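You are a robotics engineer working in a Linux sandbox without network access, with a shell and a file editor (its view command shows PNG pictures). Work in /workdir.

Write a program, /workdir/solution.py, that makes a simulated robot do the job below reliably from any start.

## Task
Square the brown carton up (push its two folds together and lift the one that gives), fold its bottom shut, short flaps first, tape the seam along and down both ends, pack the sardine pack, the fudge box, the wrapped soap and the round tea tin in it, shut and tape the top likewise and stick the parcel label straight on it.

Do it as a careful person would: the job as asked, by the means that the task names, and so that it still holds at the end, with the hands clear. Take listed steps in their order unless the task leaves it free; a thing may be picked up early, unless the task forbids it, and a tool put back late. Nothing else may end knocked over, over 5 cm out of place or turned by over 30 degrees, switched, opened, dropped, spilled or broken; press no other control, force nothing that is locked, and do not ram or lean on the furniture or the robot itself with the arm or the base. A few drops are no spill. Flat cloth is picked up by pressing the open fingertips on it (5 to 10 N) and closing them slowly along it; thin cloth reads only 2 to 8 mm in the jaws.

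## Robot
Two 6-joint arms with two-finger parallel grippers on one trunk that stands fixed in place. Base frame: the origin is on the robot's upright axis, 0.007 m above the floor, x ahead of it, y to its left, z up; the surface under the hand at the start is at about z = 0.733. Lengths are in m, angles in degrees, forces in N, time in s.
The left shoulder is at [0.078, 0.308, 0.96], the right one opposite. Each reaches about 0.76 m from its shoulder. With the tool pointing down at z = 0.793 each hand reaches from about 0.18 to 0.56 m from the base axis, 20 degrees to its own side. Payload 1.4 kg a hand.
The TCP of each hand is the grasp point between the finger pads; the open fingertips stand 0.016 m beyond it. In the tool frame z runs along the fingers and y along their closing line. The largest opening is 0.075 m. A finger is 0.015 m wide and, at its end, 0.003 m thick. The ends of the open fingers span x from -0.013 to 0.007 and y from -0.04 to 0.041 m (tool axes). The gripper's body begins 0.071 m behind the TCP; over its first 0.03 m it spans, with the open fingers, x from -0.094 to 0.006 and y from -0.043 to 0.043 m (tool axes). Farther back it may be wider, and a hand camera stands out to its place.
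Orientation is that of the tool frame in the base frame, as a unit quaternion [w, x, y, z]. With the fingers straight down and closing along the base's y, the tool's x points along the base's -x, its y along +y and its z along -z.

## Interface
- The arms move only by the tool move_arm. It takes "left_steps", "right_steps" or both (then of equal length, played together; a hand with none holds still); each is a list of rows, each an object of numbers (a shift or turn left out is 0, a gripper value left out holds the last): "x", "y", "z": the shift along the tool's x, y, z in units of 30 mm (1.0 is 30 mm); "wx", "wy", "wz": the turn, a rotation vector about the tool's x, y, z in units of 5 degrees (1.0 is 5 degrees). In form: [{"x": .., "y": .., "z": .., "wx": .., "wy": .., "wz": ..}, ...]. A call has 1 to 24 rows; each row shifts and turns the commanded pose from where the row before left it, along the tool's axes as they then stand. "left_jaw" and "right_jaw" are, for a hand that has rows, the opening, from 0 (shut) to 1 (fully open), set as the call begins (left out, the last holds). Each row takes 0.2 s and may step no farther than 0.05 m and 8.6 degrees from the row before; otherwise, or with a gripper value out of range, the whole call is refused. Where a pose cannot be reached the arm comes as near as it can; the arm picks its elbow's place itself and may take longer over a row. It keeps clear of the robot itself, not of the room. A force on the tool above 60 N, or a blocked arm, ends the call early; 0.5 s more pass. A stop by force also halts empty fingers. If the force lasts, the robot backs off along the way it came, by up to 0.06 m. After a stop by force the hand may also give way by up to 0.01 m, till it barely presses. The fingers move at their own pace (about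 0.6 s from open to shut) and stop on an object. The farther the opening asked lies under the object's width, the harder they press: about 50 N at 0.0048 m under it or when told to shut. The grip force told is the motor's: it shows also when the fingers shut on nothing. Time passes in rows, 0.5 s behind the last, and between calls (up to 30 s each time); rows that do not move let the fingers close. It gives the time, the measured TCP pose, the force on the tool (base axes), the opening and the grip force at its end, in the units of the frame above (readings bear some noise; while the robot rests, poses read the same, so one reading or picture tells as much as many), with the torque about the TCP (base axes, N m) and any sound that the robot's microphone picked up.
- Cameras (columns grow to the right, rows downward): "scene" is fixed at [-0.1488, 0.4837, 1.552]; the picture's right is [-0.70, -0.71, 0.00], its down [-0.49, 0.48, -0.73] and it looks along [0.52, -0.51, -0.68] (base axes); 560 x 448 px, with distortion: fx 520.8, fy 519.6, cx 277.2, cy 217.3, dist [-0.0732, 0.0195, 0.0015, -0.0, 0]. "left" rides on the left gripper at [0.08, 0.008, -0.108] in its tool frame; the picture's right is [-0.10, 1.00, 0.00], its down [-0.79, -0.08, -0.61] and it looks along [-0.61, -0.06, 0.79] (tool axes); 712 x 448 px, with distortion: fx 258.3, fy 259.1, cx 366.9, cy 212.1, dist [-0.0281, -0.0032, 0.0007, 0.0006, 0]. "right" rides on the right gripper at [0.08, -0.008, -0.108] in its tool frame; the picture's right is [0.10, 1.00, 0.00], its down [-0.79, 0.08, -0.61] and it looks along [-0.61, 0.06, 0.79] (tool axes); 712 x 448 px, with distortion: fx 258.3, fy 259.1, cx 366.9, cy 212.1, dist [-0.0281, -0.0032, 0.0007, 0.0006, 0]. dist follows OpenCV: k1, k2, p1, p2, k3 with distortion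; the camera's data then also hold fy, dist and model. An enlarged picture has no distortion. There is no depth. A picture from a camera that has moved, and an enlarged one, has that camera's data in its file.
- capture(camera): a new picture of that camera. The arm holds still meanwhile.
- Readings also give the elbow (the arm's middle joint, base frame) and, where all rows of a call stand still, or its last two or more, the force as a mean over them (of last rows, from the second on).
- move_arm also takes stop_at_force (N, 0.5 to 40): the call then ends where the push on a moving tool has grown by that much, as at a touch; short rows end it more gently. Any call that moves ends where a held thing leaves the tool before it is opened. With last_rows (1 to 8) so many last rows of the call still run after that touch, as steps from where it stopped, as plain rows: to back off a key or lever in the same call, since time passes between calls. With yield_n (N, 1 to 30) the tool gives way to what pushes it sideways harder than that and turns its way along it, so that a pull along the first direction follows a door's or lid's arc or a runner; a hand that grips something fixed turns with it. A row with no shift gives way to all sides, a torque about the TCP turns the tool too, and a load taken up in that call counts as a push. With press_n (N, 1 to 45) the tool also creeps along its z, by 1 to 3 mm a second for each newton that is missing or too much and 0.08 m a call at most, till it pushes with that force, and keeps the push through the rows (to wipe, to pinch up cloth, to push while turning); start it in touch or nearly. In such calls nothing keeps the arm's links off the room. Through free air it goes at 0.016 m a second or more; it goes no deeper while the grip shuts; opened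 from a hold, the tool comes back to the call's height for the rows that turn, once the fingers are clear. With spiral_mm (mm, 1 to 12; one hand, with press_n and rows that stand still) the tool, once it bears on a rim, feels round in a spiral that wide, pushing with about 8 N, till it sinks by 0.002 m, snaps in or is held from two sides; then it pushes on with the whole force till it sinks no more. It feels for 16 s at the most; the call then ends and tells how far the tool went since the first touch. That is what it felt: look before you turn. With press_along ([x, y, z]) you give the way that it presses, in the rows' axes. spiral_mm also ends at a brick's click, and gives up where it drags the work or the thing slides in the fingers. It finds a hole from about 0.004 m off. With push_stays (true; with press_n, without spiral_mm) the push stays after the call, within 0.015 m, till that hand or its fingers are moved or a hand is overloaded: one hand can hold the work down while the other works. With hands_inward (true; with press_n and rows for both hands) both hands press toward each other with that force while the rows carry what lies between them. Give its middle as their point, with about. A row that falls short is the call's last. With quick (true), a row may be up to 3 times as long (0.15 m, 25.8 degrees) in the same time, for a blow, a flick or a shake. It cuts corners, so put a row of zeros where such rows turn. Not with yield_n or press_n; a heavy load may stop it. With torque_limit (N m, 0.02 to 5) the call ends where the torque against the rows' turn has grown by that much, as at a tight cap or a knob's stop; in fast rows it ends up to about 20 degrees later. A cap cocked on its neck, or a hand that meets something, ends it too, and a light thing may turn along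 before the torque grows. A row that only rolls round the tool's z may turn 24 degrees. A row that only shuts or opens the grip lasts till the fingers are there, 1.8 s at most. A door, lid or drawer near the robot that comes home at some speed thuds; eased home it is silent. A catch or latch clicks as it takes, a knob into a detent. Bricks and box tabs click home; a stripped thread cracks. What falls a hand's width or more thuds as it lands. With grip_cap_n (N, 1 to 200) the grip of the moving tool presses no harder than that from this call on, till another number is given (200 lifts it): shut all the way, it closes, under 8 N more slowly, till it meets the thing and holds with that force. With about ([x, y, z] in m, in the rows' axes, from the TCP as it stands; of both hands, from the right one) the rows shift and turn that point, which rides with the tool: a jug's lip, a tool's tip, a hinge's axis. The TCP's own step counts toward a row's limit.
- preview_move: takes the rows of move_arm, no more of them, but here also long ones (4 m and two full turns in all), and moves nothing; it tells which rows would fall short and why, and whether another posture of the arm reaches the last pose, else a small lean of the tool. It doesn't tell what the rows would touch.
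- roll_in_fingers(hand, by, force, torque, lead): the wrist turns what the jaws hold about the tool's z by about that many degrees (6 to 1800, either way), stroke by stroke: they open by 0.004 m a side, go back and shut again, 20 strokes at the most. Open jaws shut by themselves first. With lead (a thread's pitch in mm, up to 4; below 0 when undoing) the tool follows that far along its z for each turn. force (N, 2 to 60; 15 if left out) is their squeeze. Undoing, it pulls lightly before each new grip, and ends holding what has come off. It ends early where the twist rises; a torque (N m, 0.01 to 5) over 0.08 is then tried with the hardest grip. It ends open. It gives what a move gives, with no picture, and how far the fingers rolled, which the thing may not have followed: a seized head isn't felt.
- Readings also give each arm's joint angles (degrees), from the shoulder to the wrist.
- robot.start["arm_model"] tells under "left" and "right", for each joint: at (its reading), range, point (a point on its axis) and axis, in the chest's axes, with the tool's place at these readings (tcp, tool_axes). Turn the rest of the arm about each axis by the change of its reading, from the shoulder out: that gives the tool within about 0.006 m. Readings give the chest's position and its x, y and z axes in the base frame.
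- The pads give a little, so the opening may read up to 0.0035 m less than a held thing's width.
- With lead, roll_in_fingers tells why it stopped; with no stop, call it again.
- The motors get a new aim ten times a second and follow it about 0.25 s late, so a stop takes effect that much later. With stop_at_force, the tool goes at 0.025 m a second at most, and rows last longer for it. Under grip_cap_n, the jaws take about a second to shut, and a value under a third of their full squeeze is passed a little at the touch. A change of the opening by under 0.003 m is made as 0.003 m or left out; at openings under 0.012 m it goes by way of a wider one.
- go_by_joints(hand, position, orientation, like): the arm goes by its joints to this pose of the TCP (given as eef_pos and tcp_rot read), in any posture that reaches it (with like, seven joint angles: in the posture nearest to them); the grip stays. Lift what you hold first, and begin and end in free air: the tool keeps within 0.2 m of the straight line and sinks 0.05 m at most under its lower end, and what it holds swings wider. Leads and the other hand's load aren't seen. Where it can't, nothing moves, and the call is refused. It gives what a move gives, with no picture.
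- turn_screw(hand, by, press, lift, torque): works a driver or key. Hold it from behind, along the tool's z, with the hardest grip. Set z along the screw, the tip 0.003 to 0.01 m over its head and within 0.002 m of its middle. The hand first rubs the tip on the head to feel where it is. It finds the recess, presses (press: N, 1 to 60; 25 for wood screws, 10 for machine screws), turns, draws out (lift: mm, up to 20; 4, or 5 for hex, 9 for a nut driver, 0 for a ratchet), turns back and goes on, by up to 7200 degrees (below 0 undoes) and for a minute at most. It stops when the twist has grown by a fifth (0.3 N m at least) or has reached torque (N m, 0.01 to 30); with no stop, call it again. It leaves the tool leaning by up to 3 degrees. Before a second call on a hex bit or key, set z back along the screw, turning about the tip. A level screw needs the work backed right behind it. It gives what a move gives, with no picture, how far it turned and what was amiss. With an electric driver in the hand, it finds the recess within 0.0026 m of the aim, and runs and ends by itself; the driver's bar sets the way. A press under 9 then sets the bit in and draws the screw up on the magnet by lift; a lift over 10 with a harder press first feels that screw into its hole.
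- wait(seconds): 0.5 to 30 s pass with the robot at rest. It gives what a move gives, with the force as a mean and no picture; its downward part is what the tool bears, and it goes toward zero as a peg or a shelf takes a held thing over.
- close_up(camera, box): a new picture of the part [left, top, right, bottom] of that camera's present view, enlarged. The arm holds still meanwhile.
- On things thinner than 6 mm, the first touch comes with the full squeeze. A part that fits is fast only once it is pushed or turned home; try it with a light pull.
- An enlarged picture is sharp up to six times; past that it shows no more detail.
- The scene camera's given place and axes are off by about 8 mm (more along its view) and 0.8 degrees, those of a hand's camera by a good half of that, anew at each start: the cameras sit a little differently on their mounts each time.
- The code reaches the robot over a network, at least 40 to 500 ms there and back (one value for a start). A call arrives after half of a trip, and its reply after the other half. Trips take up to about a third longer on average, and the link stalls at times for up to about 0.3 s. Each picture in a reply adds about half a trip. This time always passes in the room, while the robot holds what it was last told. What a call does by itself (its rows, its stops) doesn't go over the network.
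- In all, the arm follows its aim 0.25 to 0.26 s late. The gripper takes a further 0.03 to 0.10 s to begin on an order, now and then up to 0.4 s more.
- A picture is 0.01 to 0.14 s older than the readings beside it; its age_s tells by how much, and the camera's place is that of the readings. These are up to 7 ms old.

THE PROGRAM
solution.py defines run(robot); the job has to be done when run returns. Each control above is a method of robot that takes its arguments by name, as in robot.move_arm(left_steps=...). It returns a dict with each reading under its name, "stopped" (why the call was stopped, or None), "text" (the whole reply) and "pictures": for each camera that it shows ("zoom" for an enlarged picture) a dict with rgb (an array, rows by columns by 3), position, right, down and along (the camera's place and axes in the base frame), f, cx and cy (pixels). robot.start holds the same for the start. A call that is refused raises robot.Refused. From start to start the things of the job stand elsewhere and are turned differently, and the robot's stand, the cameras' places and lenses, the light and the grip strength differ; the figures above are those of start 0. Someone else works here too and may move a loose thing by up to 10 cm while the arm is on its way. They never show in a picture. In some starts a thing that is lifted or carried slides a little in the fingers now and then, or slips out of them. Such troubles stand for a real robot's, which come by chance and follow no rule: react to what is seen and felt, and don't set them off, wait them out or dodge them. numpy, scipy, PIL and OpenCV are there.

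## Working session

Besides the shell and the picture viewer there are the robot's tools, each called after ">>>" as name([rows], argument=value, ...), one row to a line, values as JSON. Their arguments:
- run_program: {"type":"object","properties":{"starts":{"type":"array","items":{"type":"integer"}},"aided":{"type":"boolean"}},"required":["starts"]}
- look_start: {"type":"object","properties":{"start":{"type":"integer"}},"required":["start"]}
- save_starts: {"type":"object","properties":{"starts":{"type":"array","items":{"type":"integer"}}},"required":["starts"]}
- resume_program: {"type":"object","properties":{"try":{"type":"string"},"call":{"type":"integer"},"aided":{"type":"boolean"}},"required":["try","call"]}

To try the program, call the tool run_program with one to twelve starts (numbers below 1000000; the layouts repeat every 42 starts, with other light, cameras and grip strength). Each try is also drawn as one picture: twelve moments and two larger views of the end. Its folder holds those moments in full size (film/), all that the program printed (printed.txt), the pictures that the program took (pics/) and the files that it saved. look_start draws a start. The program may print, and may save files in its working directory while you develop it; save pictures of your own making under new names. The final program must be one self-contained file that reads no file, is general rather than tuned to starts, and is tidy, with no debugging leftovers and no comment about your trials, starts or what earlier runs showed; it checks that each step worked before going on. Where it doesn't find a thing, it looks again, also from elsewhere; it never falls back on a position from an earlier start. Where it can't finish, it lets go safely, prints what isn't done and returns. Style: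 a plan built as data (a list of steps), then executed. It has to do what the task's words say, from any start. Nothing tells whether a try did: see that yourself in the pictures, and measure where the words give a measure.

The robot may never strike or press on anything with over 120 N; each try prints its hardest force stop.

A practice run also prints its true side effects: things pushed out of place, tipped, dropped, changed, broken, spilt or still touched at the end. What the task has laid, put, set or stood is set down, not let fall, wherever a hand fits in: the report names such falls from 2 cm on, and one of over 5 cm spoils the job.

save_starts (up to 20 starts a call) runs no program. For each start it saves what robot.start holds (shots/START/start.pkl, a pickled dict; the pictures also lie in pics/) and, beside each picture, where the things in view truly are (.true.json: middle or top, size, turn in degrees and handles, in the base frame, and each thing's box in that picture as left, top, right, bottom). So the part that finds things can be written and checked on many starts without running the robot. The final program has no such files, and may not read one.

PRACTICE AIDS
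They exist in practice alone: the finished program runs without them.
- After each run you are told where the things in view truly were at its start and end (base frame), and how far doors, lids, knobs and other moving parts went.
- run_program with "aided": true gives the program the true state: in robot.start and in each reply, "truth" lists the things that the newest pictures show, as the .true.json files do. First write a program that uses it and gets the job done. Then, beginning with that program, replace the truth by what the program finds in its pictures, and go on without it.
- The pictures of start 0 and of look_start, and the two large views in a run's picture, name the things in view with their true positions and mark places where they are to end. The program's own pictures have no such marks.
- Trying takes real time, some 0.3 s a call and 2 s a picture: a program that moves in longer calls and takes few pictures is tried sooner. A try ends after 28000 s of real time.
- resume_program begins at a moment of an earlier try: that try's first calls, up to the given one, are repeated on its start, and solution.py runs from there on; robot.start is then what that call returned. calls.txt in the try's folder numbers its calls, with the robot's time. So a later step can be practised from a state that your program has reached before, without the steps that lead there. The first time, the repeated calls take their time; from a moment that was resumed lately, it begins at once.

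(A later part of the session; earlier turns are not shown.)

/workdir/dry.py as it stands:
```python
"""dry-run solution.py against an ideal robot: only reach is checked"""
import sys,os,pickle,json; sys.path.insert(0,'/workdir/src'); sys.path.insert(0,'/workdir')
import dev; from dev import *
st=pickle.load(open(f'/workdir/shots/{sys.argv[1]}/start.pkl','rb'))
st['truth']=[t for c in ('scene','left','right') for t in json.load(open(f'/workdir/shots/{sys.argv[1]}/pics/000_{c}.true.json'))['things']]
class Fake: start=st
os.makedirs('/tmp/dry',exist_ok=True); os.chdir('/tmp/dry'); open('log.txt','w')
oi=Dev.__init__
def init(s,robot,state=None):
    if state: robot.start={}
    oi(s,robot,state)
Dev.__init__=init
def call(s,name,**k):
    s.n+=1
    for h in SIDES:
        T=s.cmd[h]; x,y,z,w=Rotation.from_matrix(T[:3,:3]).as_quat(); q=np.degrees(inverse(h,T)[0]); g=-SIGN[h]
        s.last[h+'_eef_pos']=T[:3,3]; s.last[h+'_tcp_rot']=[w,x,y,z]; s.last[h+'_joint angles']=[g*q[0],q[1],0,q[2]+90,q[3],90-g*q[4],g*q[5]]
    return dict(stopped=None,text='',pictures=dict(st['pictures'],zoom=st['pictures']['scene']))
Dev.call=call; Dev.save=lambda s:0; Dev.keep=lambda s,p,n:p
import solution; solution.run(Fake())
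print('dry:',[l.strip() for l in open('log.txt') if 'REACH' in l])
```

```bash
cd /workdir; cat p/packer.py; cat sh.py; ls runs/130_start59 | tr '\n' ' ' | cut -c1-3000
```

```text
from taper import *

# ---------------------------------------------------------------- packing

# How high the floor inside the carton lies. Where the goods go, in their order: how far towards an end, and how far away from the robot.
FLOOR, BERTHS = 0.0075, ((0.057, 0.044), (0.057, 0.046), (0.052, -0.016), (0.022, -0.016))

# The tint that the card gives to the light in there.
LIGHT_INSIDE = np.float32([0.08, 0.13])


class Packer(Taper):
    """Lays the goods side by side in the carton."""

    def watch_packed(self, free=SIDES):
        """Look at the carton. What is packed has gone with it."""
        carton = self.watch(free=free)
        self.things.update({name: thing._replace(pose=carton.pose @ thing.pose) for name, thing in self.packed.items()})
        return carton

    def look_inside(self, name):
        """Look down into the carton: note where the packed goods lie by now, and the named one if it shows there."""
        floor = ground(self.carton.pose, self.table + FLOOR)
        poses = viewpoints("right", floor[:3, 3], (0.36, 0.4), (80, 88))
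        self.go("right", self.choose("right", [Stage(poses, OPEN, self.solids(), other=self.joints("left"))], stay=0.3).poses[0], OPEN)
        views, area = self.look(["right"]), np.repeat(floor[:2, 3], 2) + [-0.12, 0.12, -0.12, 0.12]
        views[0].tones[..., :2] -= LIGHT_INSIDE
        for good in {*self.packed, name}:
            ways = [way._replace(form=self.things[good].form) for way in stances(good, self.table + FLOOR)]
            seen = search(good, views, ways, area, shape("carton", self.carton), lift=0.003, form=[0.02])
            peek("seen", self, good, views, seen)  #D
            if seen.score > SEEN and (np.abs(apply(inv(floor), seen.thing.pose[:3, 3])[:2]) < [LENGTH / 2, WIDTH / 2]).all():
                self.note_packed(good, seen.thing)

    def note_packed(self, name, thing):
        self.things[name], self.packed[name] = thing, thing._replace(pose=inv(self.carton.pose) @ thing.pose)

    def packing(self, name, half):
        """The errand of laying a good with these half sizes at the next berth, or else where there is room, or else on another good."""
        along, across = BERTHS[len(self.packed)]
        floor = ground(self.carton.pose, self.table + FLOOR) @ turn(Z, 180 * (self.carton.pose[0, 1] < 0))
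        others = moved(inv(floor), [shape(other, self.things[other])[0] for other in self.packed])
        spots = grid(np.linspace(-0.063, 0.063, 19), (-0.023, -0.017, -0.011, 0.01, 0.028, 0.039, 0.045), [0])
        spots = np.vstack([spots] + [other.pose[:3, 3] * [1, 1, 2] for other in others])
        costs = np.minimum(((np.abs(spots[:, 0]) - along) / 0.016) ** 2 + ((spots[:, 1] - across) / 0.007) ** 2, 2.5) + 2 * (spots[:, 2] > 0)
        rim = corners([Solid(pose(0.01 * Z), half * [1, 1, 0], None, GOODS[name][2])])
        reach = spots[:, None] + np.vstack([rim, rim * [0.5, 1, 1] * (half[0] > 0.03), rim * [1, 0, 1], grid([0], (-1, 0, 1), [1]) * [0, half[1] + 0.004, 0.01]])
        for other in others:
            costs += (spots[:, 2] == 0) * 4 * np.maximum(0, 1 - distance(reach, other).min(1) / 0.007) ** 2
        lean = 8 + 270 * spots[:, 1]
        goals = floor @ pose(spots + np.outer(half[2] + half[1] * np.radians(lean), Z), rot(X, lean))[costs < costs.min() + 2]
        fence = [Solid(plate.pose @ pose(0.03 * Y), plate.half + 0.03 * Y) for hinge, plate in carton_plates(self.carton).items() if "bottom" not in hinge]
        fence += [other._replace(half=other.half - 0.011) for other in moved(floor, others)]
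        return Errand(name, *grips_on(half), np.r_[goals, goals @ turn(Z, 180)], np.tile(costs[costs < costs.min() + 2] - costs.min(), 2), HEIGHT + FLAP + 0.025, fence)

    def bring_near(self, name):
        """Set a good where the right hand can take it. If other goods fill that part of the table, one of them is moved first."""
        thing = self.things[name]
        offers = [(costs[0] + 6 * (other != name), spots[0], other) for other in GOODS if other not in self.packed
                  for spots, costs in [self.free_spots(name, thing, (), 5, other)]]
        spot, other = cheapest(offers)[1:]
        log("   offers", [(o[2], o[0]) for o in offers])  #D
        if other != name:
            self.shift_aside(other, [Solid(spot, level_frames(name, thing)[1])])
        self.shift_aside(name, handy=5)

    def pack(self, attempt, name):
        """Lay a good in the carton. One that is out of the right hand's reach is first brought nearer."""
        self.watch_packed()
        self.spread(WALLS, "top", 10 if attempt else 16)
        if attempt:
            self.look_inside(name)
        if name in self.packed:
            return self.forget_packed()
        self.review()
        if attempt:
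            self.things[name] = self.hunt(name)
        errand = self.packing(name, level_frames(name, self.things[name])[1])
        cost = self.pick_plan("right", errand)[0]
        log("   pack", name, cost)  #D
        if cost > FAIR:
            self.bring_near(name)
        self.take(errand, ["right"])
        half = level_frames(name, self.load["right"].thing._replace(pose=self.load["right"].grip @ self.load["right"].thing.pose))[1]
        for _ in range(3):
            carton, choice = self.carton, self.put_plan("right", self.packing(name, half))
            self.make_way(choice)
            self.come_to([choice], [None])
            self.check_held("right")
            if gap(self.watch_packed(free=()).pose, carton.pose)[0] < 0.01:
                break
        self.put("right", self.packing(name, half))
        self.note_packed(name, self.things[name])
        self.look_inside(name)
        self.forget_packed()

    def forget_packed(self):
        self.things = {name: thing for name, thing in self.things.items() if name not in self.packed}
# sh.py RUN START cols scale n... : tile shots (n) or overlays (oN) to v/a.png
import sys,glob,pickle,cv2,numpy as np
from PIL import Image
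R=f'/workdir/runs/{sys.argv[1]}_start{sys.argv[2]}'; cols=int(sys.argv[3]); scale=float(sys.argv[4]); I=[]
for n in sys.argv[5:]:
    if n[0]=='o': I+=[np.array(Image.open(sorted(glob.glob(f'{R}/o{int(n[1:]):03d}_*'))[-1]))]
    else:
        p=pickle.load(open(f'{R}/shot{int(n):03d}.pkl','rb'))['pic']['rgb'].copy(); cv2.putText(p,n,(5,25),0,.8,(255,255,255),2); I.append(p)
I=[cv2.resize(i,None,fx=scale,fy=scale,interpolation=cv2.INTER_AREA) for i in I]
h=max(i.shape[0] for i in I); w=max(i.shape[1] for i in I); S=np.zeros((h*(-(-len(I)//cols)),w*cols,3),np.uint8)
for n,i in enumerate(I): S[n//cols*h:n//cols*h+i.shape[0],n%cols*w:n%cols*w+i.shape[1]]=i
Image.fromarray(S).save('/workdir/v/a.png')
calls.txt ck0044.pkl ck0047.pkl ck0098.pkl ck0196.pkl ck0243.pkl ck0294.pkl ck0300.pkl ck0335.pkl ck0421.pkl ck0454.pkl ck0564.pkl ck0581.pkl ck0623.pkl ck0671.pkl ck0722.pkl ck0769.pkl film film.png log.txt o006_001_carton.jpg o006_002_leaflet.jpg o044_003_carton.jpg o044_004_carton.jpg o044_005_carton.jpg o044_006_carton.jpg o044_007_carton.jpg o044_008_carton.jpg o044_009_carton.jpg o044_010_carton.jpg o044_011_carton.jpg o044_012_carton.jpg o044_013_carton.jpg o044_014_carton.jpg o044_015_carton.jpg o044_016_carton.jpg o044_017_carton.jpg o044_018_carton.jpg o044_019_carton.jpg o044_020_carton.jpg o044_021_carton.jpg o044_022_carton.jpg o044_023_carton.jpg o044_024_carton.jpg o044_025_feeder.jpg o044_026_tapegun.jpg o044_027_sardinepack.jpg o044_028_fudgebox.jpg o044_029_wrappedsoap.jpg o044_030_teatin.jpg o055_031_fudgebox.jpg o064_032_fudgebox.jpg o075_033_fudgebox.jpg o080_034_carton.jpg o098_035_carton.jpg o1000_164_carton.jpg o1002_165_fudgebox.jpg o1002_166_teatin.jpg o1002_167_wrappedsoap.jpg o1002_168_sardinepack.jpg o1008_169_teatin.jpg o1011_170_teatin.jpg o1014_171_teatin.jpg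 o1017_172_teatin.jpg o1020_173_teatin.jpg o1023_174_teatin.jpg o1026_175_teatin.jpg o1041_176_carton.jpg o104_036_carton.jpg o112_037_carton.jpg o140_038_carton.jpg o147_039_carton.jpg o168_040_carton.jpg o174_041_carton.jpg o196_042_carton.jpg o199_043_teatin.jpg o202_044_carton.jpg o209_045_carton.jpg o222_046_carton.jpg o230_047_carton.jpg o234_048_carton.jpg o243_049_carton.jpg o249_050_carton.jpg o257_051_carton.jpg o273_052_carton.jpg o279_053_carton.jpg o294_054_carton.jpg o297_055_sardinepack.jpg o300_056_carton.jpg o306_057_carton.jpg o313_058_carton.jpg o335_059_carton.jpg o338_060_sardinepack.jpg o341_061_carton.jpg o346_062_carton.jpg o362_063_carton.jpg o378_064_carton.jpg o384_065_carton.jpg o397_066_carton.jpg o413_067_carton.jpg o421_068_carton.jpg o427_069_carton.jpg o435_070_carton.jpg o454_071_carton.jpg o461_072_tapegun.jpg o469_073_tapegun.jpg o472_074_carton.jpg o480_075_tapegun.jpg o483_076_carton.jpg o490_077_tapegun.jpg o495_078_carton.jpg o531_079_carton.jpg o539_080_carton.jpg o570_081_tapegun.jpg o581_082_tapegun.jpg o587_083_carton.jpg o593_084_carton.jpg o623_085_carton.jpg o629_086_carton.jpg o639_087_sardinepack.jpg o647_088_sardinepack.jpg o653_089_sardinepack.jpg o656_090_carton.jpg o671_091_sardinepack.jpg o674_092_teatin.jpg o677_093_carton.jpg o684_094_fudgebox.jpg o693_095_fudgebox.jpg o699_096_fudgebox.jpg o702_097_carton.jpg o722_098_fudgebox.jpg o722_099_sardinepack.jpg o728_100_carton.jpg o737_101_wrappedsoap.jpg o746_102_wrappedsoap.jpg o751_103_wrappedsoap.jpg o754_104_carton.jpg o769_105_fudgebox.jpg o769_106_wrappedsoap.jpg o769_107_sardinepack.jpg o775_108_carton.jpg o784_109_teatin.jpg o794_110_teatin.jpg o810_111_carton.jpg o816_112_carton.jpg o818_113_fudgebox.jpg o818_114_teatin.jpg o818_115_wrappedsoap.jpg o818_116_sardinepack.jpg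 o824_117_teatin.jpg o827_118_teatin.jpg o830_119_teatin.jpg o833_120_teatin.jpg
```

```bash
cd /workdir; ls runs/130_start59/shot* 2>/dev/null | sed 's/.*shot//; s/.pkl//' | awk '$1>=815 && $1<=845' | tr '\n' ' '; python3 sh.py 130 59 3 0.75 817 818 820 823 826 829 832 835 816
```

```text
815 816 818 819 820 821 823 824 826 827 829 830 832 833 835 836 838 839 841 842 843 844 845 Traceback (most recent call last):
  File "/workdir/sh.py", line 8, in <module>
    p=pickle.load(open(f'{R}/shot{int(n):03d}.pkl','rb'))['pic']['rgb'].copy(); cv2.putText(p,n,(5,25),0,.8,(255,255,255),2); I.append(p)
                  ~~~~^^^^^^^^^^^^^^^^^^^^^^^^^^^^^^^^^^
FileNotFoundError: [Errno 2] No such file or directory: '/workdir/runs/130_start59/shot817.pkl'
```

View /workdir/v/a.png

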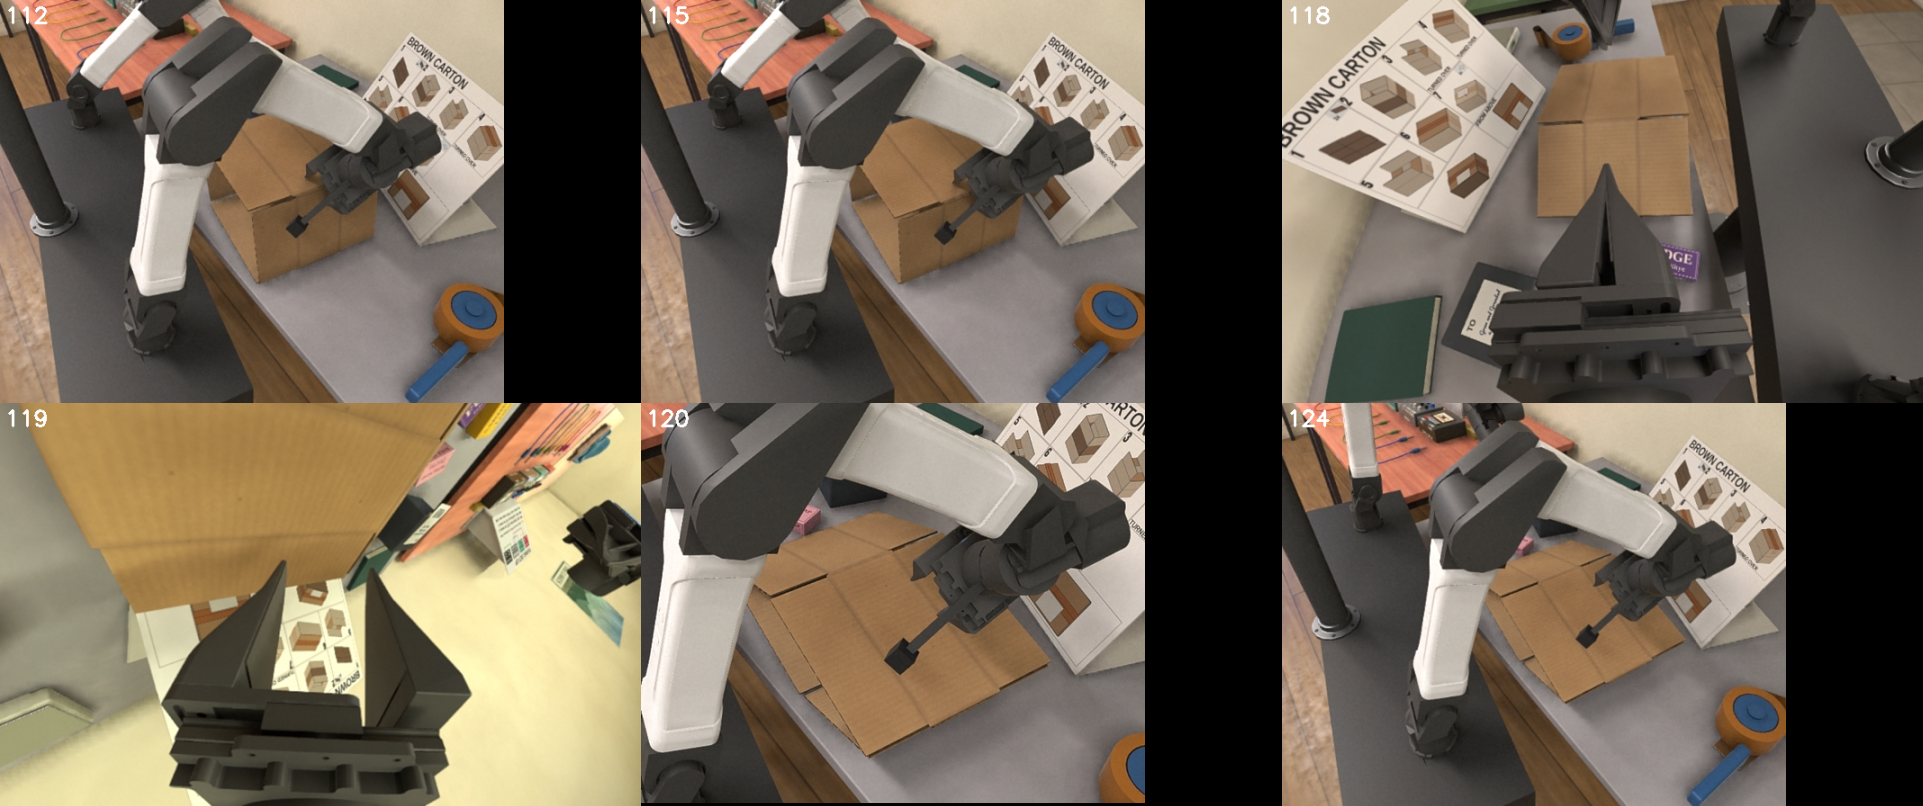

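```bash
cd /workdir; python3 sh.py 130 59 3 0.7 819 820 821 823 826 829 832 835 838
```

```text
(no output)
```

View /workdir/v/a.png

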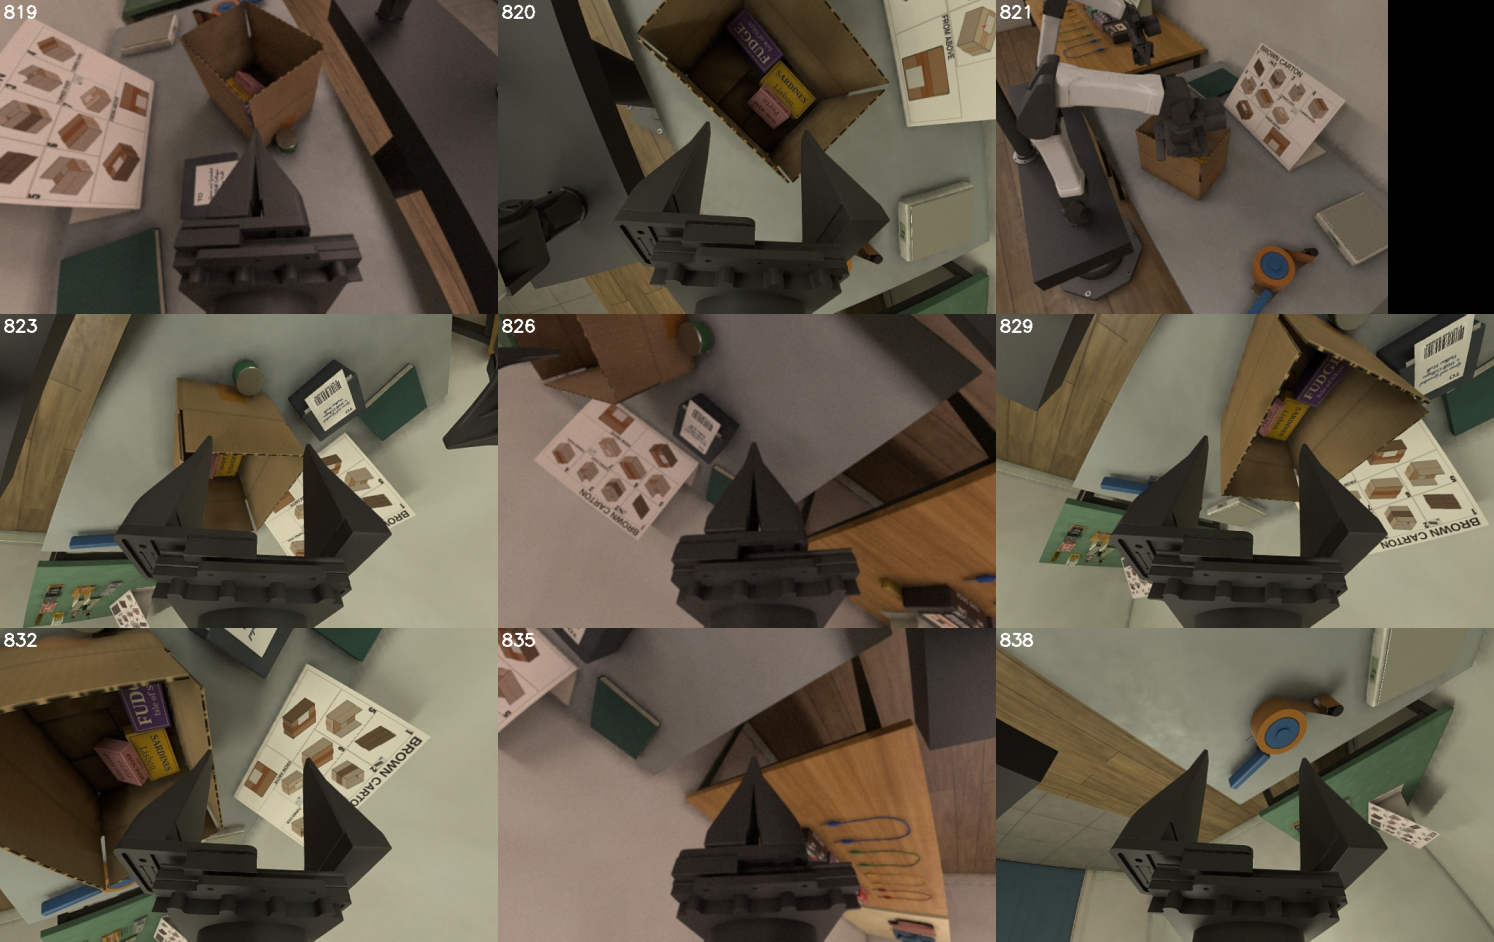

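```bash
cd /workdir; cat p/sight.py
```

```text
from arms import *

# ---------------------------------------------------------------- seeing

# Hue, its tolerance, and the least and the greatest saturation, in log colour ratios against the picture's grey.
COLOURS = {"card": (54, 27, 0.17, 0.68), "tape": (52, 22, 0.55, 1.5), "yellow": (81, 13, 0.65, 3.0),
           "orange": (61, 15, 0.55, 2.0), "blue": (-136, 22, 0.3, 2.0), "purple": (-57, 20, 0.18, 2.0),
           "pink": (-13, 24, 0.2, 0.9), "green": (138, 20, 0.25, 2.0)}


def prism(sides):
    """Face normals, the ends of the edges and the faces beside them, for a prism round the unit cylinder."""
    ring = rot(Z, np.arange(sides) * 360 / sides)
    tips = ring @ [1, math.tan(math.pi / sides), 0]
    edges = [((tips[i] - Z, tips[i] + Z), (i, (i + 1) % sides)) for i in range(sides)]
    edges += [((tips[i - 1] + s * Z, tips[i] + s * Z), (i, sides + (s < 0))) for i in range(sides) for s in (1, -1)]
    return np.vstack([ring @ X, Z, -Z]), np.array([e[0] for e in edges]), np.array([e[1] for e in edges])


PRISMS = {sides: prism(sides) for sides in (4, 24)}


def cast(eye, rays, solids):
    """For each ray: how many of its lengths off it meets a solid, and that face's normal."""
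    depth, normal = np.full(len(rays), 1e3), np.zeros((len(rays), 3))
    for solid in solids:
        faces = PRISMS[solid.sides][0] / solid.half @ solid.pose[:3, :3].T
        slope = rays @ faces.T + 1e-9
        t = (1 - faces @ (eye - solid.pose[:3, 3])) / slope
        entry = np.where(slope < 0, t, -1)
        first = entry.max(1)
        hit = (first > 0) & (first < np.where(slope > 0, t, 1e3).min(1)) & (first < depth)
        depth[hit], normal[hit] = first[hit], unit(faces)[entry[hit].argmax(1)]
    return depth, normal


class View:
    """A picture without distortion, its camera's pose, and the nudges by which that pose may be off."""

    def __init__(self, picture, eye, doubt, lumps=(), grey=None):
        self.eye, self.doubt, self.shares = eye, doubt, {}
        self.focal = np.array([picture["f"], picture.get("fy", picture["f"])])
        self.middle = np.array([picture["cx"], picture["cy"]])
        self.rgb = np.ascontiguousarray(picture["rgb"])
        self.clear = np.pad(np.ones(np.array(self.rgb.shape[:2]) - 6, np.float32), 3)
        if picture.get("dist") is not None:
            lens = np.vstack([np.c_[np.diag(self.focal), self.middle], Z])
            self.rgb, self.clear = (cv2.undistort(a, lens, np.array(picture["dist"], float)) for a in (self.rgb, self.clear))
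        logs = np.log(cv2.GaussianBlur(self.rgb.astype(np.float32), (0, 0), 0.8) + 6)
        self.tones = logs @ np.float32([[1, 0, 1 / 3], [-1, 1, 1 / 3], [0, -1, 1 / 3]])
        self.grey = self.find_grey() if grey is None else grey
        self.tones -= np.float32([*self.grey, np.median(self.tones[::4, ::4, 2])])
        self.slopes = [cv2.Sobel(self.tones, -1, *way, scale=1000).astype(np.int16) for way in ((1, 0), (0, 1))]
        ring = (rot(Z, np.arange(0, 360, 30)) @ X)
        for centres, radii in lumps:
            ahead = apply(inv(eye), centres)[:, 2] > radii + 0.005
            if ahead.any():
                across = axes(centres[ahead] - eye[:3, 3], eye[:3, 0] + 0.01 * eye[:3, 1])
                rim = centres[ahead, None] + radii[ahead, None, None] * (ring @ np.swapaxes(across, 1, 2))
                cv2.fillConvexPoly(self.clear, cv2.convexHull(self.project(rim.reshape(-1, 3)).astype(np.int32)), 0)

    def find_grey(self):
        tones = self.tones[::4, ::4].reshape(-1, 3)
        tints, grey = tones[tones[:, 2] > 3.2, :2], np.array([0.03, 0.08])
        for width in (0.12, 0.1, 0.08, 0.07, 0.06, 0.06):
            weight = np.exp(-((tints - grey) ** 2).sum(1) / (2 * width ** 2)) + 1e-12
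            grey = weight @ tints / weight.sum()
        return grey

    def share(self, colour):
        """How well each pixel goes with a colour, from 0 to 1."""
        if colour not in self.shares:
            a, b, light = cv2.split(self.tones)
            depth = np.hypot(a, b) + 1e-3
            if colour == "white":
                share = np.clip((light - 0.15) / 0.25, 0, 1) * np.exp(-(depth / 0.2) ** 4)
            elif colour == "dark":
                share = np.clip((-0.25 - light) / 0.3, 0, 1) * np.exp(-(depth / 0.4) ** 4)
            else:
                hue, width, least, most = COLOURS[colour]
                off = wrap(np.degrees(np.arctan2(b, a)) - hue) / width
                share = np.exp(-off ** 4 - 0.7 * (least / depth) ** 4 - 0.7 * (depth / most) ** 8)
            self.shares[colour] = share.astype(np.float32)
        return self.shares[colour]

    def project(self, points, eye=None):
        local = apply(inv(self.eye if eye is None else eye), points)
        return local[..., :2] / np.maximum(local[..., 2:], 0.01) * self.focal + self.middle

    def rays(self, pixels, eye=None):
        flat = (pixels - self.middle) / self.focal
        return np.c_[flat, np.ones(len(flat))] @ (self.eye if eye is None else eye)[:3, :3].T


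def sample(image, pixels):
    """The image's values at a table of pixel places; 0 outside it."""
    return cv2.remap(image, np.clip(pixels, -9, 9999).astype(np.float32), None, cv2.INTER_LINEAR)


def outline(view, eye, solids, blockers, spacing):
    """Points on the solids' edges in sight: place, solid, outward way in the picture, and whether the rest lies behind."""
    found = []
    for n, solid in enumerate(solids):
        normals, ends, beside = PRISMS[solid.sides]
        facing = (normals @ (apply(inv(solid.pose), eye[:3, 3]) / solid.half) > 1)[beside].sum(1)
        sharp = (facing == 2) & (min(solid.half) > 0.004) & ((solid.sides == 4) | (beside[:, 1] >= solid.sides))
        pick = np.flatnonzero((facing == 1) | sharp)
        a, b = np.swapaxes(apply(solid.pose, ends[pick] * solid.half), 0, 1)
        counts = np.maximum(np.linalg.norm(b - a, axis=1) / spacing + 0.3, solid.sides > 4).astype(int)
        if solid.colour and counts.any():
            edge = np.repeat(np.arange(len(pick)), counts)
            along = np.concatenate([(np.arange(c) + 0.5) / max(c, 1) for c in counts])[:, None]
            found.append(np.c_[a[edge] + along * (b - a)[edge], unit(b - a)[edge], np.full(len(edge), n), sharp[pick][edge]])
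    found = np.concatenate(found + [np.zeros((0, 8))])
    points, owner, inner = found[:, :3], found[:, 6].astype(int), found[:, 7] > 0
    pixels = view.project(points, eye)
    way = unit(view.project(points + 1e-3 * found[:, 3:6], eye) - pixels)[:, ::-1] * [1, -1]
    middles = np.array([s.pose[:3, 3] for s in solids])[owner]
    way *= np.sign((way * (pixels - view.project(0.99 * points + 0.01 * middles, eye))).sum(1))[:, None]
    rays = points - eye[:3, 3]
    seen = (apply(inv(eye), points)[:, 2] > 0.05) & (cast(eye[:3, 3], unit(rays), solids + blockers)[0] > np.linalg.norm(rays, axis=1) - 0.0015)
    if len(points):
        seen &= sample(view.clear, pixels[:, None] + np.array([[-4], [0], [4]]) * way[:, None]).min(1) > 0.9
    points, owner, inner, pixels, way = (a[seen] for a in (points, owner, inner, pixels, way))
    step = way * np.maximum(1.5, view.focal[0] * 0.003 / np.linalg.norm(points - eye[:3, 3], axis=1))[:, None]
    beyond = view.rays(pixels + step, eye)
    depth, normal = cast(eye[:3, 3], beyond, [s for s in solids if s.colour])
    alike = (normal * cast(eye[:3, 3], view.rays(pixels - step, eye), solids)[1]).sum(1) > 0.93
    flush = alike & (np.abs(((eye[:3, 3] + depth[:, None] * beyond - points) * normal).sum(1)) < 0.002)
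    return points[~flush], owner[~flush], way[~flush], (inner | (depth < 10))[~flush]


def edges_near(view, pixels, way, inner, colours, span):
    """The four likeliest edges across each point: how many pixels off they lie, and how likely they are."""
    steps = np.arange(-span - 4, span + 5)
    line = pixels[:, None] + steps[:, None] * way[:, None]
    side = (way[:, ::-1] * [1, -1])[:, None]
    gx, gy = (sum(sample(g, line + k * side) / 24000 for k in (-2.5, 0, 2.5)) for g in view.slopes)
    across = np.linalg.norm(gx * way[:, None, :1] + gy * way[:, None, 1:], axis=2)
    along = np.linalg.norm(gx * side[..., :1] + gy * side[..., 1:], axis=2)
    share = np.zeros_like(across)
    for colour in set(colours):
        share[colours == colour] = sample(view.share(colour), line[colours == colour])
    inside, outside = np.maximum(share[:, :-8], share[:, 2:-6]), np.minimum(share[:, 8:], share[:, 6:-2])
    before, at, after = across[:, 3:-5], across[:, 4:-4], across[:, 5:-3]
    crisp = np.maximum(at - 1.5 * along[:, 4:-4] - 0.004, 0)
    weight = crisp / (crisp + 0.012) * ((at > before) & (at >= after)) * sample(view.clear, line[:, 4:-4])
    weight *= np.where(inner[:, None], 0.7 * np.maximum(inside, outside) * (0.5 + 0.5 * np.minimum(inside, outside)),
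                       (0.1 + 0.9 * inside) * (1 - 0.6 * outside))
    place = steps[4:-4] + np.clip(0.5 * (after - before) / np.maximum(2 * at - before - after, 1e-6), -0.5, 0.5)
    best = np.argsort(-weight * (1 - 0.3 * np.abs(steps[4:-4]) / span), axis=1)[:, :4]
    return np.take_along_axis(place, best, 1), np.take_along_axis(weight, best, 1)


Fit = namedtuple("Fit", "values spread match count eyes grasp proof")


def fit(views, build, guess, spread, blockers=(), spacing=0.012, spans=(30, 12, 6, 4)):
    """Set the values of a model, build(values) -> solids, so that its edges lie on those in the views.

    Gives the values, their spread, the share of the edge points that were found, their number,
    the cameras' poses as corrected, for each camera how firmly its picture fixes that pose,
    and for each solid by how much its edges that were found outweigh those that were not."""
    guess, spread, size = np.array(guess, float), np.array(spread, float), len(guess)
    z, chance = np.zeros(size + 6 * len(views)), np.random.default_rng(0)
    own = [slice(size + 6 * k, size + 6 * k + 6) for k in range(len(views))]
    for span in spans:
        values = guess + spread * z[:size]
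        solids = build(values)
        shapes = np.array([[s.pose[:3] * [*s.half, 1] for s in model]
                           for model in [solids] + [build(values + 0.01 * step) for step in np.diag(spread)]])
        back = np.linalg.inv(shapes[0, :, :, :3])
        rows = []
        for view, part in zip(views, own):
            eye = view.eye @ nudge(view.doubt @ z[part])
            points, owner, way, inner = outline(view, eye, solids, list(blockers), spacing)
            if len(points):
                pixels, J = view.project(points, eye), np.zeros((len(points), len(z)))
                local = np.c_[np.einsum("nij,nj->ni", back[owner], points - shapes[0, owner, :, 3]), np.ones(len(points))]
                J[:, :size] = 100 * ((view.project(np.einsum("pnij,nj->pni", shapes[1:, owner], local), eye) - pixels) * way).sum(2).T
                J[:, part] = np.transpose([100 * ((view.project(points, eye @ nudge(0.01 * v)) - pixels) * way).sum(1) for v in view.doubt.T])
                colours = np.array([s.colour or "" for s in solids])[owner]
                grain = np.hypot(0.7, 0.001 * view.focal[0] / apply(inv(eye), points)[:, 2])
                rows.append((J, *edges_near(view, pixels, way, inner, colours, int(span * max(1, np.median(grain)))), grain, inner, owner))
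        if not rows:
            return Fit(guess, spread, 0.0, 0, [view.eye for view in views], [np.zeros((6, 6))] * len(views), np.zeros(len(solids)))
        J, place, weight, grain, inner, owner = (np.concatenate(column) for column in zip(*rows))
        J, place = J / grain[:, None], place / grain[:, None]
        tries = 1 if span < 10 else 16
        steps = chance.normal(size=(tries, len(z))) * np.minimum(1, 0.3 * span / (np.abs(J).max(0) + 1e-9))
        steps[:2] = 0
        widest = span * np.resize([0.4, 0.15], tries)[:, None]
        for level in np.linspace(1, 0, 4 + span // 3):
            width = 1.2 * np.maximum(widest / 1.2, 1) ** level
            miss = place - (steps @ J.T)[..., None]
            belief = weight * np.exp(-0.5 * (miss / width[..., None]) ** 2)
            total = belief.sum(2) + 1e-9
            trust = 0.25 * total / (total + 0.15) / width ** 2
            H = (J.T * trust[:, None]) @ J + np.eye(len(z))
            pull = (trust * (belief * miss).sum(2) / total) @ J - z - steps
            steps = steps + np.linalg.solve(H, pull[..., None])[..., 0]
        hit = (weight * np.exp(-0.5 * ((place - (steps @ J.T)[..., None]) / 2) ** 2)).max(2)
        best = np.argmax(hit.sum(1) - ((z + steps) ** 2).sum(1))
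        z = z + steps[best]
    grasp = [np.linalg.inv(v.doubt).T @ (H[best, p, p] - np.eye(6)) @ np.linalg.inv(v.doubt) for v, p in zip(views, own)]
    return Fit(guess + spread * z[:size], spread * np.sqrt(np.diag(np.linalg.inv(H[best]))[:size]),
               hit[best].sum() / (1 - 0.6 * inner).sum(), len(J), [v.eye @ nudge(v.doubt @ z[p]) for v, p in zip(views, own)], grasp,
               np.bincount(owner, hit[best] - 0.35 * (1 - 0.6 * inner), len(solids)))


def likely_places(views, solids, area, yaws, count):
    """The shifts and turns on the table that best cover the solids' colours; area is (x0, x1, y0, y1)."""
    cell, chance = 0.01, np.random.default_rng(0)
    solids = [solid for solid in solids if solid.colour]
    sizes = np.array([np.prod(np.sort(solid.half)[1:]) ** 0.5 for solid in solids])
    probes = []
    for solid in (solids[n] for n in chance.choice(len(solids), 60, p=sizes / sizes.sum())):
        probes.append((apply(solid.pose, chance.uniform(-0.85, 0.85, 3) * solid.half), solid.colour, 1.0))
        ray = probes[-1][0] + np.outer(np.arange(0, 0.6, 0.004), rot(Z, chance.uniform(0, 360)) @ X)
        probes.append((ray[np.argmax(np.min([distance(ray, s) for s in solids], 0) > 0.025)], solid.colour, -0.7))
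    rim = int(np.abs([p[:2] for p, _, _ in probes]).max() * 1.42 / cell) + 2
    xs, ys = (np.arange(low - rim * cell, high + rim * cell, cell) for low, high in (area[:2], area[2:]))
    layers, scores = {}, np.zeros((len(yaws), len(xs) - 2 * rim, len(ys) - 2 * rim), np.float32)
    for point, colour, weight in probes:
        key = colour, round(point[2] / 0.02) * 0.02
        if key not in layers:
            cells = np.stack(np.broadcast_arrays(xs[:, None], ys, key[1]), -1)
            seen = [(sample(v.clear, pixels), sample(v.share(colour), pixels)) for v in views for pixels in [v.project(cells)]]
            layers[key] = sum(clear * share for clear, share in seen) / (0.5 + sum(clear for clear, _ in seen))
        for score, (i, j) in zip(scores, np.round((rot(Z, yaws) @ point)[:, :2] / cell).astype(int) + rim):
            score += weight * layers[key][i:i + score.shape[0], j:j + score.shape[1]]
    places = []
    for _ in range(count):
        k, i, j = np.unravel_index(scores.argmax(), scores.shape)
        places.append(pose([xs[i + rim], ys[j + rim], 0], rot(Z, yaws[k])))
        scores[np.abs(wrap(yaws - yaws[k])) < 25, max(0, i - 4):i + 5, max(0, j - 4):j + 5] = -99
    return places


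def coverage(views, eyes, solids, blockers):
    """How well the solids' faces in sight show their colours, from 0 to 1."""
    total, count = 0.0, 1.0
    for solid in solids:
        points = apply(solid.pose, grid(*[(-0.6, 0, 0.6) if h > 0.004 else [0] for h in solid.half]) * solid.half)
        others = [s for s in solids if s is not solid] + list(blockers)
        for view, eye in zip(views, eyes) if solid.colour else ():
            pixels, rays = view.project(points, eye)[None], points - eye[:3, 3]
            seen = sample(view.clear, pixels)[0] * (cast(eye[:3, 3], rays, others)[0] >= cast(eye[:3, 3], rays, [solid])[0])
            total, count = total + seen @ sample(view.share(solid.colour), pixels)[0], count + seen.sum()
    return total / count
```

```bash
cd /workdir; cat p/models.py; cat t/dry.py | head -80; cat t/q1.py
```

```text
from sight import *

# ---------------------------------------------------------------- the things' shapes

# A thing's form is the list of values that its shape takes besides its pose.
Thing = namedtuple("Thing", "pose form", defaults=((),))

# The carton's frame rides on its front wall: origin in the middle of the squared carton, x along the seam,
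# z towards its top. Its form is the corner's angle and those of its eight flaps, inward from straight.
LENGTH, WIDTH, HEIGHT, FLAP, CARD = 0.244, 0.174, 0.101, 0.085, 0.004
WALLS = ("left", "back", "right", "front")
SHORT, LONG = WALLS[::2], WALLS[1::2]
ENDS = {"top": 1, "bottom": -1}
HINGES = ["corner"] + [(wall, end) for end in ENDS for wall in WALLS]

# Colour, usual half sizes and number of sides.
GOODS = {"sardine pack": ("yellow", (0.052, 0.028, 0.0135), 4), "fudge box": ("purple", (0.05, 0.024, 0.018), 4),
         "wrapped soap": ("pink", (0.0385, 0.0245, 0.014), 4), "tea tin": ("green", (0.0255, 0.0255, 0.0195), 24)}

# The tape gun's frame: origin in the roller, x away from the handle, y towards the roll.
ROLL, HANDLE, GUN_MIDDLE, ROLLER = np.array([-0.1073, 0.0578, 0.002]), np.array([-0.23, 0.031, 0]), np.array([-0.115, 0.045, 0]), 0.013
# It lies on either side, or stands on its roll and blade, its roll and handle, or its roller and handle: turns about its x and z.
GUN_STANCES = (0, 0), (180, 0), (-90, 25), (-90, -22), (90, 6)

# The label's frame: x from its free end towards the feeder's back. Its form is the angle by which it droops beyond the free end.
LABEL, LABEL_CREASE, FEEDER_HEIGHT = (0.057, 0.038, 0.0003), -0.015 * X, 0.0745


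def carton_plates(carton):
    """Walls and flaps, each with x along the crease, y outward and z away from the middle or the crease."""
    B, form = carton
    turns = rot(Z, np.array([-form[0], 0, 180 - form[0], 180]))
    along, across = (LENGTH - CARD) * X / 2, (WIDTH - CARD) * turns[2, :, 0] / 2
    walls = B @ pose(np.array([along, across, -along, -across]) + across - (WIDTH - CARD) * Y / 2, turns) @ pose(CARD / 2 * Y)
    halves, rims = np.tile([WIDTH - CARD, LENGTH - CARD], 2) / 2, np.tile([HEIGHT / 2 - 0.0035, HEIGHT / 2], 2)
    plates = {wall: Solid(W, (half, CARD / 2, rim), "card") for wall, W, half, rim in zip(WALLS, walls, halves, rims)}
    for (end, s), angles in zip(ENDS.items(), np.reshape(form[1:], (2, 4))):
        poses = walls @ np.diag([s, 1, s, 1]) @ pose(rims[:, None] * Z, rot(X, angles)) @ pose(FLAP / 2 * Z)
        plates.update({(wall, end): Solid(F, (half - 0.002, CARD / 2, FLAP / 2), "card") for wall, F, half in zip(WALLS, poses, halves)})
    return plates


def angle(carton, hinge):
    return carton.form[HINGES.index(hinge)]


def flap_angles(carton, walls, end):
    return np.array([angle(carton, (wall, end)) for wall in walls])


def bent(carton, angles):
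    """The carton with other angles at some hinges."""
    return carton._replace(form=np.array([angles.get(hinge, now) for hinge, now in zip(HINGES, carton.form)], float))


def shape(name, thing):
    """The solids that make up a thing."""
    if name == "carton":
        return list(carton_plates(thing).values())
    if name in GOODS:
        colour, half, sides = GOODS[name]
        return [Solid(thing.pose @ pose((thing.form[0] - 1) * half[2] * Z), np.multiply(half, thing.form[0]), colour, sides)]
    if name == "label":
        return [Solid(thing.pose @ pose(LABEL_CREASE, rot(Y, droop)) @ pose(half * X), (abs(half), *LABEL[1:]), "white")
                for half, droop in ((-0.021, 0), (0.036, thing.form[0]))]
    return moved(thing.pose, {
        "tape gun": [Solid(pose(ROLL), (0.053, 0.053, 0.024), "orange", 24), Solid(pose(ROLL), (0.0355, 0.0355, 0.026), "blue", 24),
                     Solid(pose([-0.125, 0.038, -0.0275]), (0.057, 0.032, 0.0015)), Solid(pose([-0.058, 0.028, -0.0275], rot(Z, -35)), (0.042, 0.016, 0.0015)),
                     Solid(pose(HANDLE), (0.0635, 0.011, 0.014), "blue"), Solid(pose([-0.022, 0.008, 0]), (0.035, 0.018, 0.027))],
        "feeder": [Solid(pose(), LABEL, "white"), Solid(pose([0.0305, 0, -0.038]), (0.053, 0.059, 0.0365), "dark")],
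        "leaflet": [Solid(turn(Y, 29.5) @ pose(0.152 * Z), (0.001, 0.212, 0.152), "white"),
                    Solid(turn(Y, 29.5) @ pose([0.045, 0, 0.14]), (0.04, 0.19, 0.13))]}[name])


def gun_stance(table, roll, pitch):
    """The pose of the gun with its roll on the table, at the base frame's axis."""
    R = rot(X, roll) @ rot(Z, pitch)
    return pose((table + 0.029 * abs(R[2, 2]) + (0.053 + 0.005 * (0 < roll < 180)) * np.hypot(*R[2, :2])) * Z, R) @ pose(-ROLL * [1, 1, 0])


def stances(name, table):
    """The ways in which a thing may lie on the table, at the base frame's axis."""
    if name == "carton":
        return [Thing(pose((table + (WIDTH + CARD) / 2) * Z, rot(X, 90)), np.array([2.0] + [0] * 8))]
    if name in GOODS:
        half = GOODS[name][1]
        return [Thing(pose((table + half[k]) * Z, R), np.ones(1)) for k, R in ((2, np.eye(3)), (1, rot(X, 90)), (0, rot(Y, 90)))]
    if name == "tape gun":
        return [Thing(gun_stance(table, *stance)) for stance in GUN_STANCES]
    return [Thing(pose((table + {"feeder": FEEDER_HEIGHT, "leaflet": -0.007}[name]) * Z))]


Sighting = namedtuple("Sighting", "thing score spread fit")


def refit(name, views, thing, blockers=(), shift=0.015, twist=6.0, lift=0.001, tilt=0.2, form=None, **options):
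    """Fit a thing to the views, starting from where it is thought to be."""
    def placed(v):
        return Thing(pose(thing.pose[:3, 3] + v[:3], expm(np.radians(v[3:6])) @ thing.pose[:3, :3]), v[6:])

    form = np.full(len(thing.form), 0.05) if form is None else form
    spacing = {"carton": 0.012, "leaflet": 0.025}.get(name, 0.006)
    result = fit(views, lambda v: shape(name, placed(v)), np.r_[np.zeros(6), thing.form],
                 np.r_[shift, shift, lift, tilt, tilt, twist, form], blockers, spacing, **options)
    found = placed(result.values)
    score = result.match * min(1, result.count / 30) * min(1, coverage(views, result.eyes, shape(name, found), blockers) / 0.7)
    return Sighting(found, score, result.spread, result)


def search(name, views, ways, area, blockers=(), **options):
    """The best sighting of a thing anywhere in the area."""
    yaws = np.arange(0, 180, 15) if name in GOODS else np.arange(-50, 51, 10) if name == "feeder" else np.arange(0, 360, 10)
    found = []
    for rank, way in enumerate(ways):
        for place in likely_places(views, shape(name, way), area, yaws, 2 if rank else 4):
            seen = refit(name, views, way._replace(pose=place @ way.pose), blockers, **{"twist": 10, **options})
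            found.append((seen.score - 0.08 * (rank > 0), seen))
    return max(found, key=lambda f: f[0])[1]


def search_leaflet(views, table, behind, blockers):
    """The best sighting of the leaflet's stand, which faces the robot from behind the given point."""
    way = stances("leaflet", table)[0].pose
    places = [pose([behind[0] + x, behind[1] + y, 0], rot(Z, yaw)) for x, y, yaw in grid((0.15, 0.23, 0.31, 0.39), (-0.1, 0, 0.1), (-16, 0, 16))]
    return max((refit("leaflet", views, Thing(place @ way), blockers, 0.05, 12, 0.004, spans=(45, 20, 10, 5)) for place in places),
               key=lambda seen: seen.score)
from common import *
from survey import *
import copy
LAY=pickle.load(open('/workdir/t/lay.pkl','rb')); st=pickle.load(open('/workdir/shots/9/start.pkl','rb'))
def make(cls,n):
    class Fake:
        start=st; Refused=KeyError; t=0
        def move_arm(s,**k):
            s.t+=.7+.2*max([len(b) for a,b in k.items() if 'steps' in a]+[0]); r=dict(j.reply,stopped=None,text='',time=s.t)
            for h in SIDES:
                T=AS_READ[h].forward(j.aim[h]); r[h+'_eef_pos']=T[:3,3]; r[h+'_tcp_rot']=np.roll(Rotation.from_matrix(T[:3,:3]).as_quat(),1)
                if h+'_jaw' in k: r[h+'_grip_width']=max(k[h+'_jaw']*.075,getattr(j,'fake_width',.003))
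            return r
        wait=move_arm
    class Dry(cls):
        def shoot(s,*a,**k): pass
        look=shoot
        def watch(s,*g,**k):
            if g: s.things['carton']=g[0]
            return s.carton
        def close_look(s,side,name): j.fake_width=2*GOODS[name][1][1] if name in GOODS else .022; return True
        def review(s): pass
        def check_held(s,side): pass
        def pinch(s,*a): j.fake_width=.003; cls.pinch(s,*a)
    j=Dry(Fake()); j.table,j.things=copy.deepcopy(LAY[n]); j.home=dict(j.things)
    feet=corners([s for s in j.solids() if s.colour]); j.free=cv2.convexHull(feet[feet[:,2]<j.table+.02,:2].astype(np.float32))[:,0].astype(float)
    j.step_back(); return j
def from_ck(cls,path):
    j=make(cls,3)
    with open('/workdir/runs/'+path,'rb') as f: pickle.load(f); d=pickle.load(f)[0]
    j.__dict__.update(d); return j
def replay(cls,run,n,count=3):
    """A job in the state of the last checkpoint before call n, with the readings and the last pictures of call n; its real watch() is j.real_watch."""
    import harness,os,types
    ck=[f for f in sorted(glob.glob(f'/workdir/runs/{run}/ck*.pkl')) if int(f[-8:-4])<=n][-1]
    j=from_ck(cls,ck[14:]); shots=[]
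    for k in range(n-count+1,n+1):
        d=pickle.load(open(f'/workdir/runs/{run}/shot{k:03d}.pkl','rb')); r=j.reply=d['last']; p=d['pic']
        cam=min(SIDES,key=lambda s:np.linalg.norm(np.array(r[s+'_eef_pos'])-p['position'])); cam=cam if np.linalg.norm(np.array(r[cam+'_eef_pos'])-p['position'])<.2 else 'scene'
        shots.append(j.snapshot(cam,p))
    j.restart(*SIDES); harness.H.T=d['T']; harness.H.job=j; j.true=harness.true_carton()
    j.look=lambda *a,**k:[j.view(s) for s in shots]; j.real_watch=types.MethodType(cls.watch,j); return j
from dry import *
from job import *
j=from_ck(Job,'129_start47/ck0246.pkl')
c=j.carton
cartons,walls,ch=j.square_plan(c,0)
print(walls, why(*ch))
for cc,w in zip(ch,walls):
    P=carton_plates(c); fl=P[w,'bottom']
    rel=inv(fl.pose)@cc.poses[1]
    print(cc.side, mm(rel[:3,3]), rel[:3,:3].round(2))
    balls=np.vstack(hand_parts(PINCH)); cen=carry(cc.poses[1],balls)
    for k,s in P.items():
        d=distance(cen,s)-balls[:,3]; print('  ',k,mm(d.min()),d.argmin())
    q=j.arms[cc.side].inverse(cc.poses)[0]; print(np.degrees(q).round())
    print('pos',mm(cc.poses[1][:3,3]), mm(AS_READ[cc.side].forward(q[1]-j.arms[cc.side].offsets)[:3,3]))
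```

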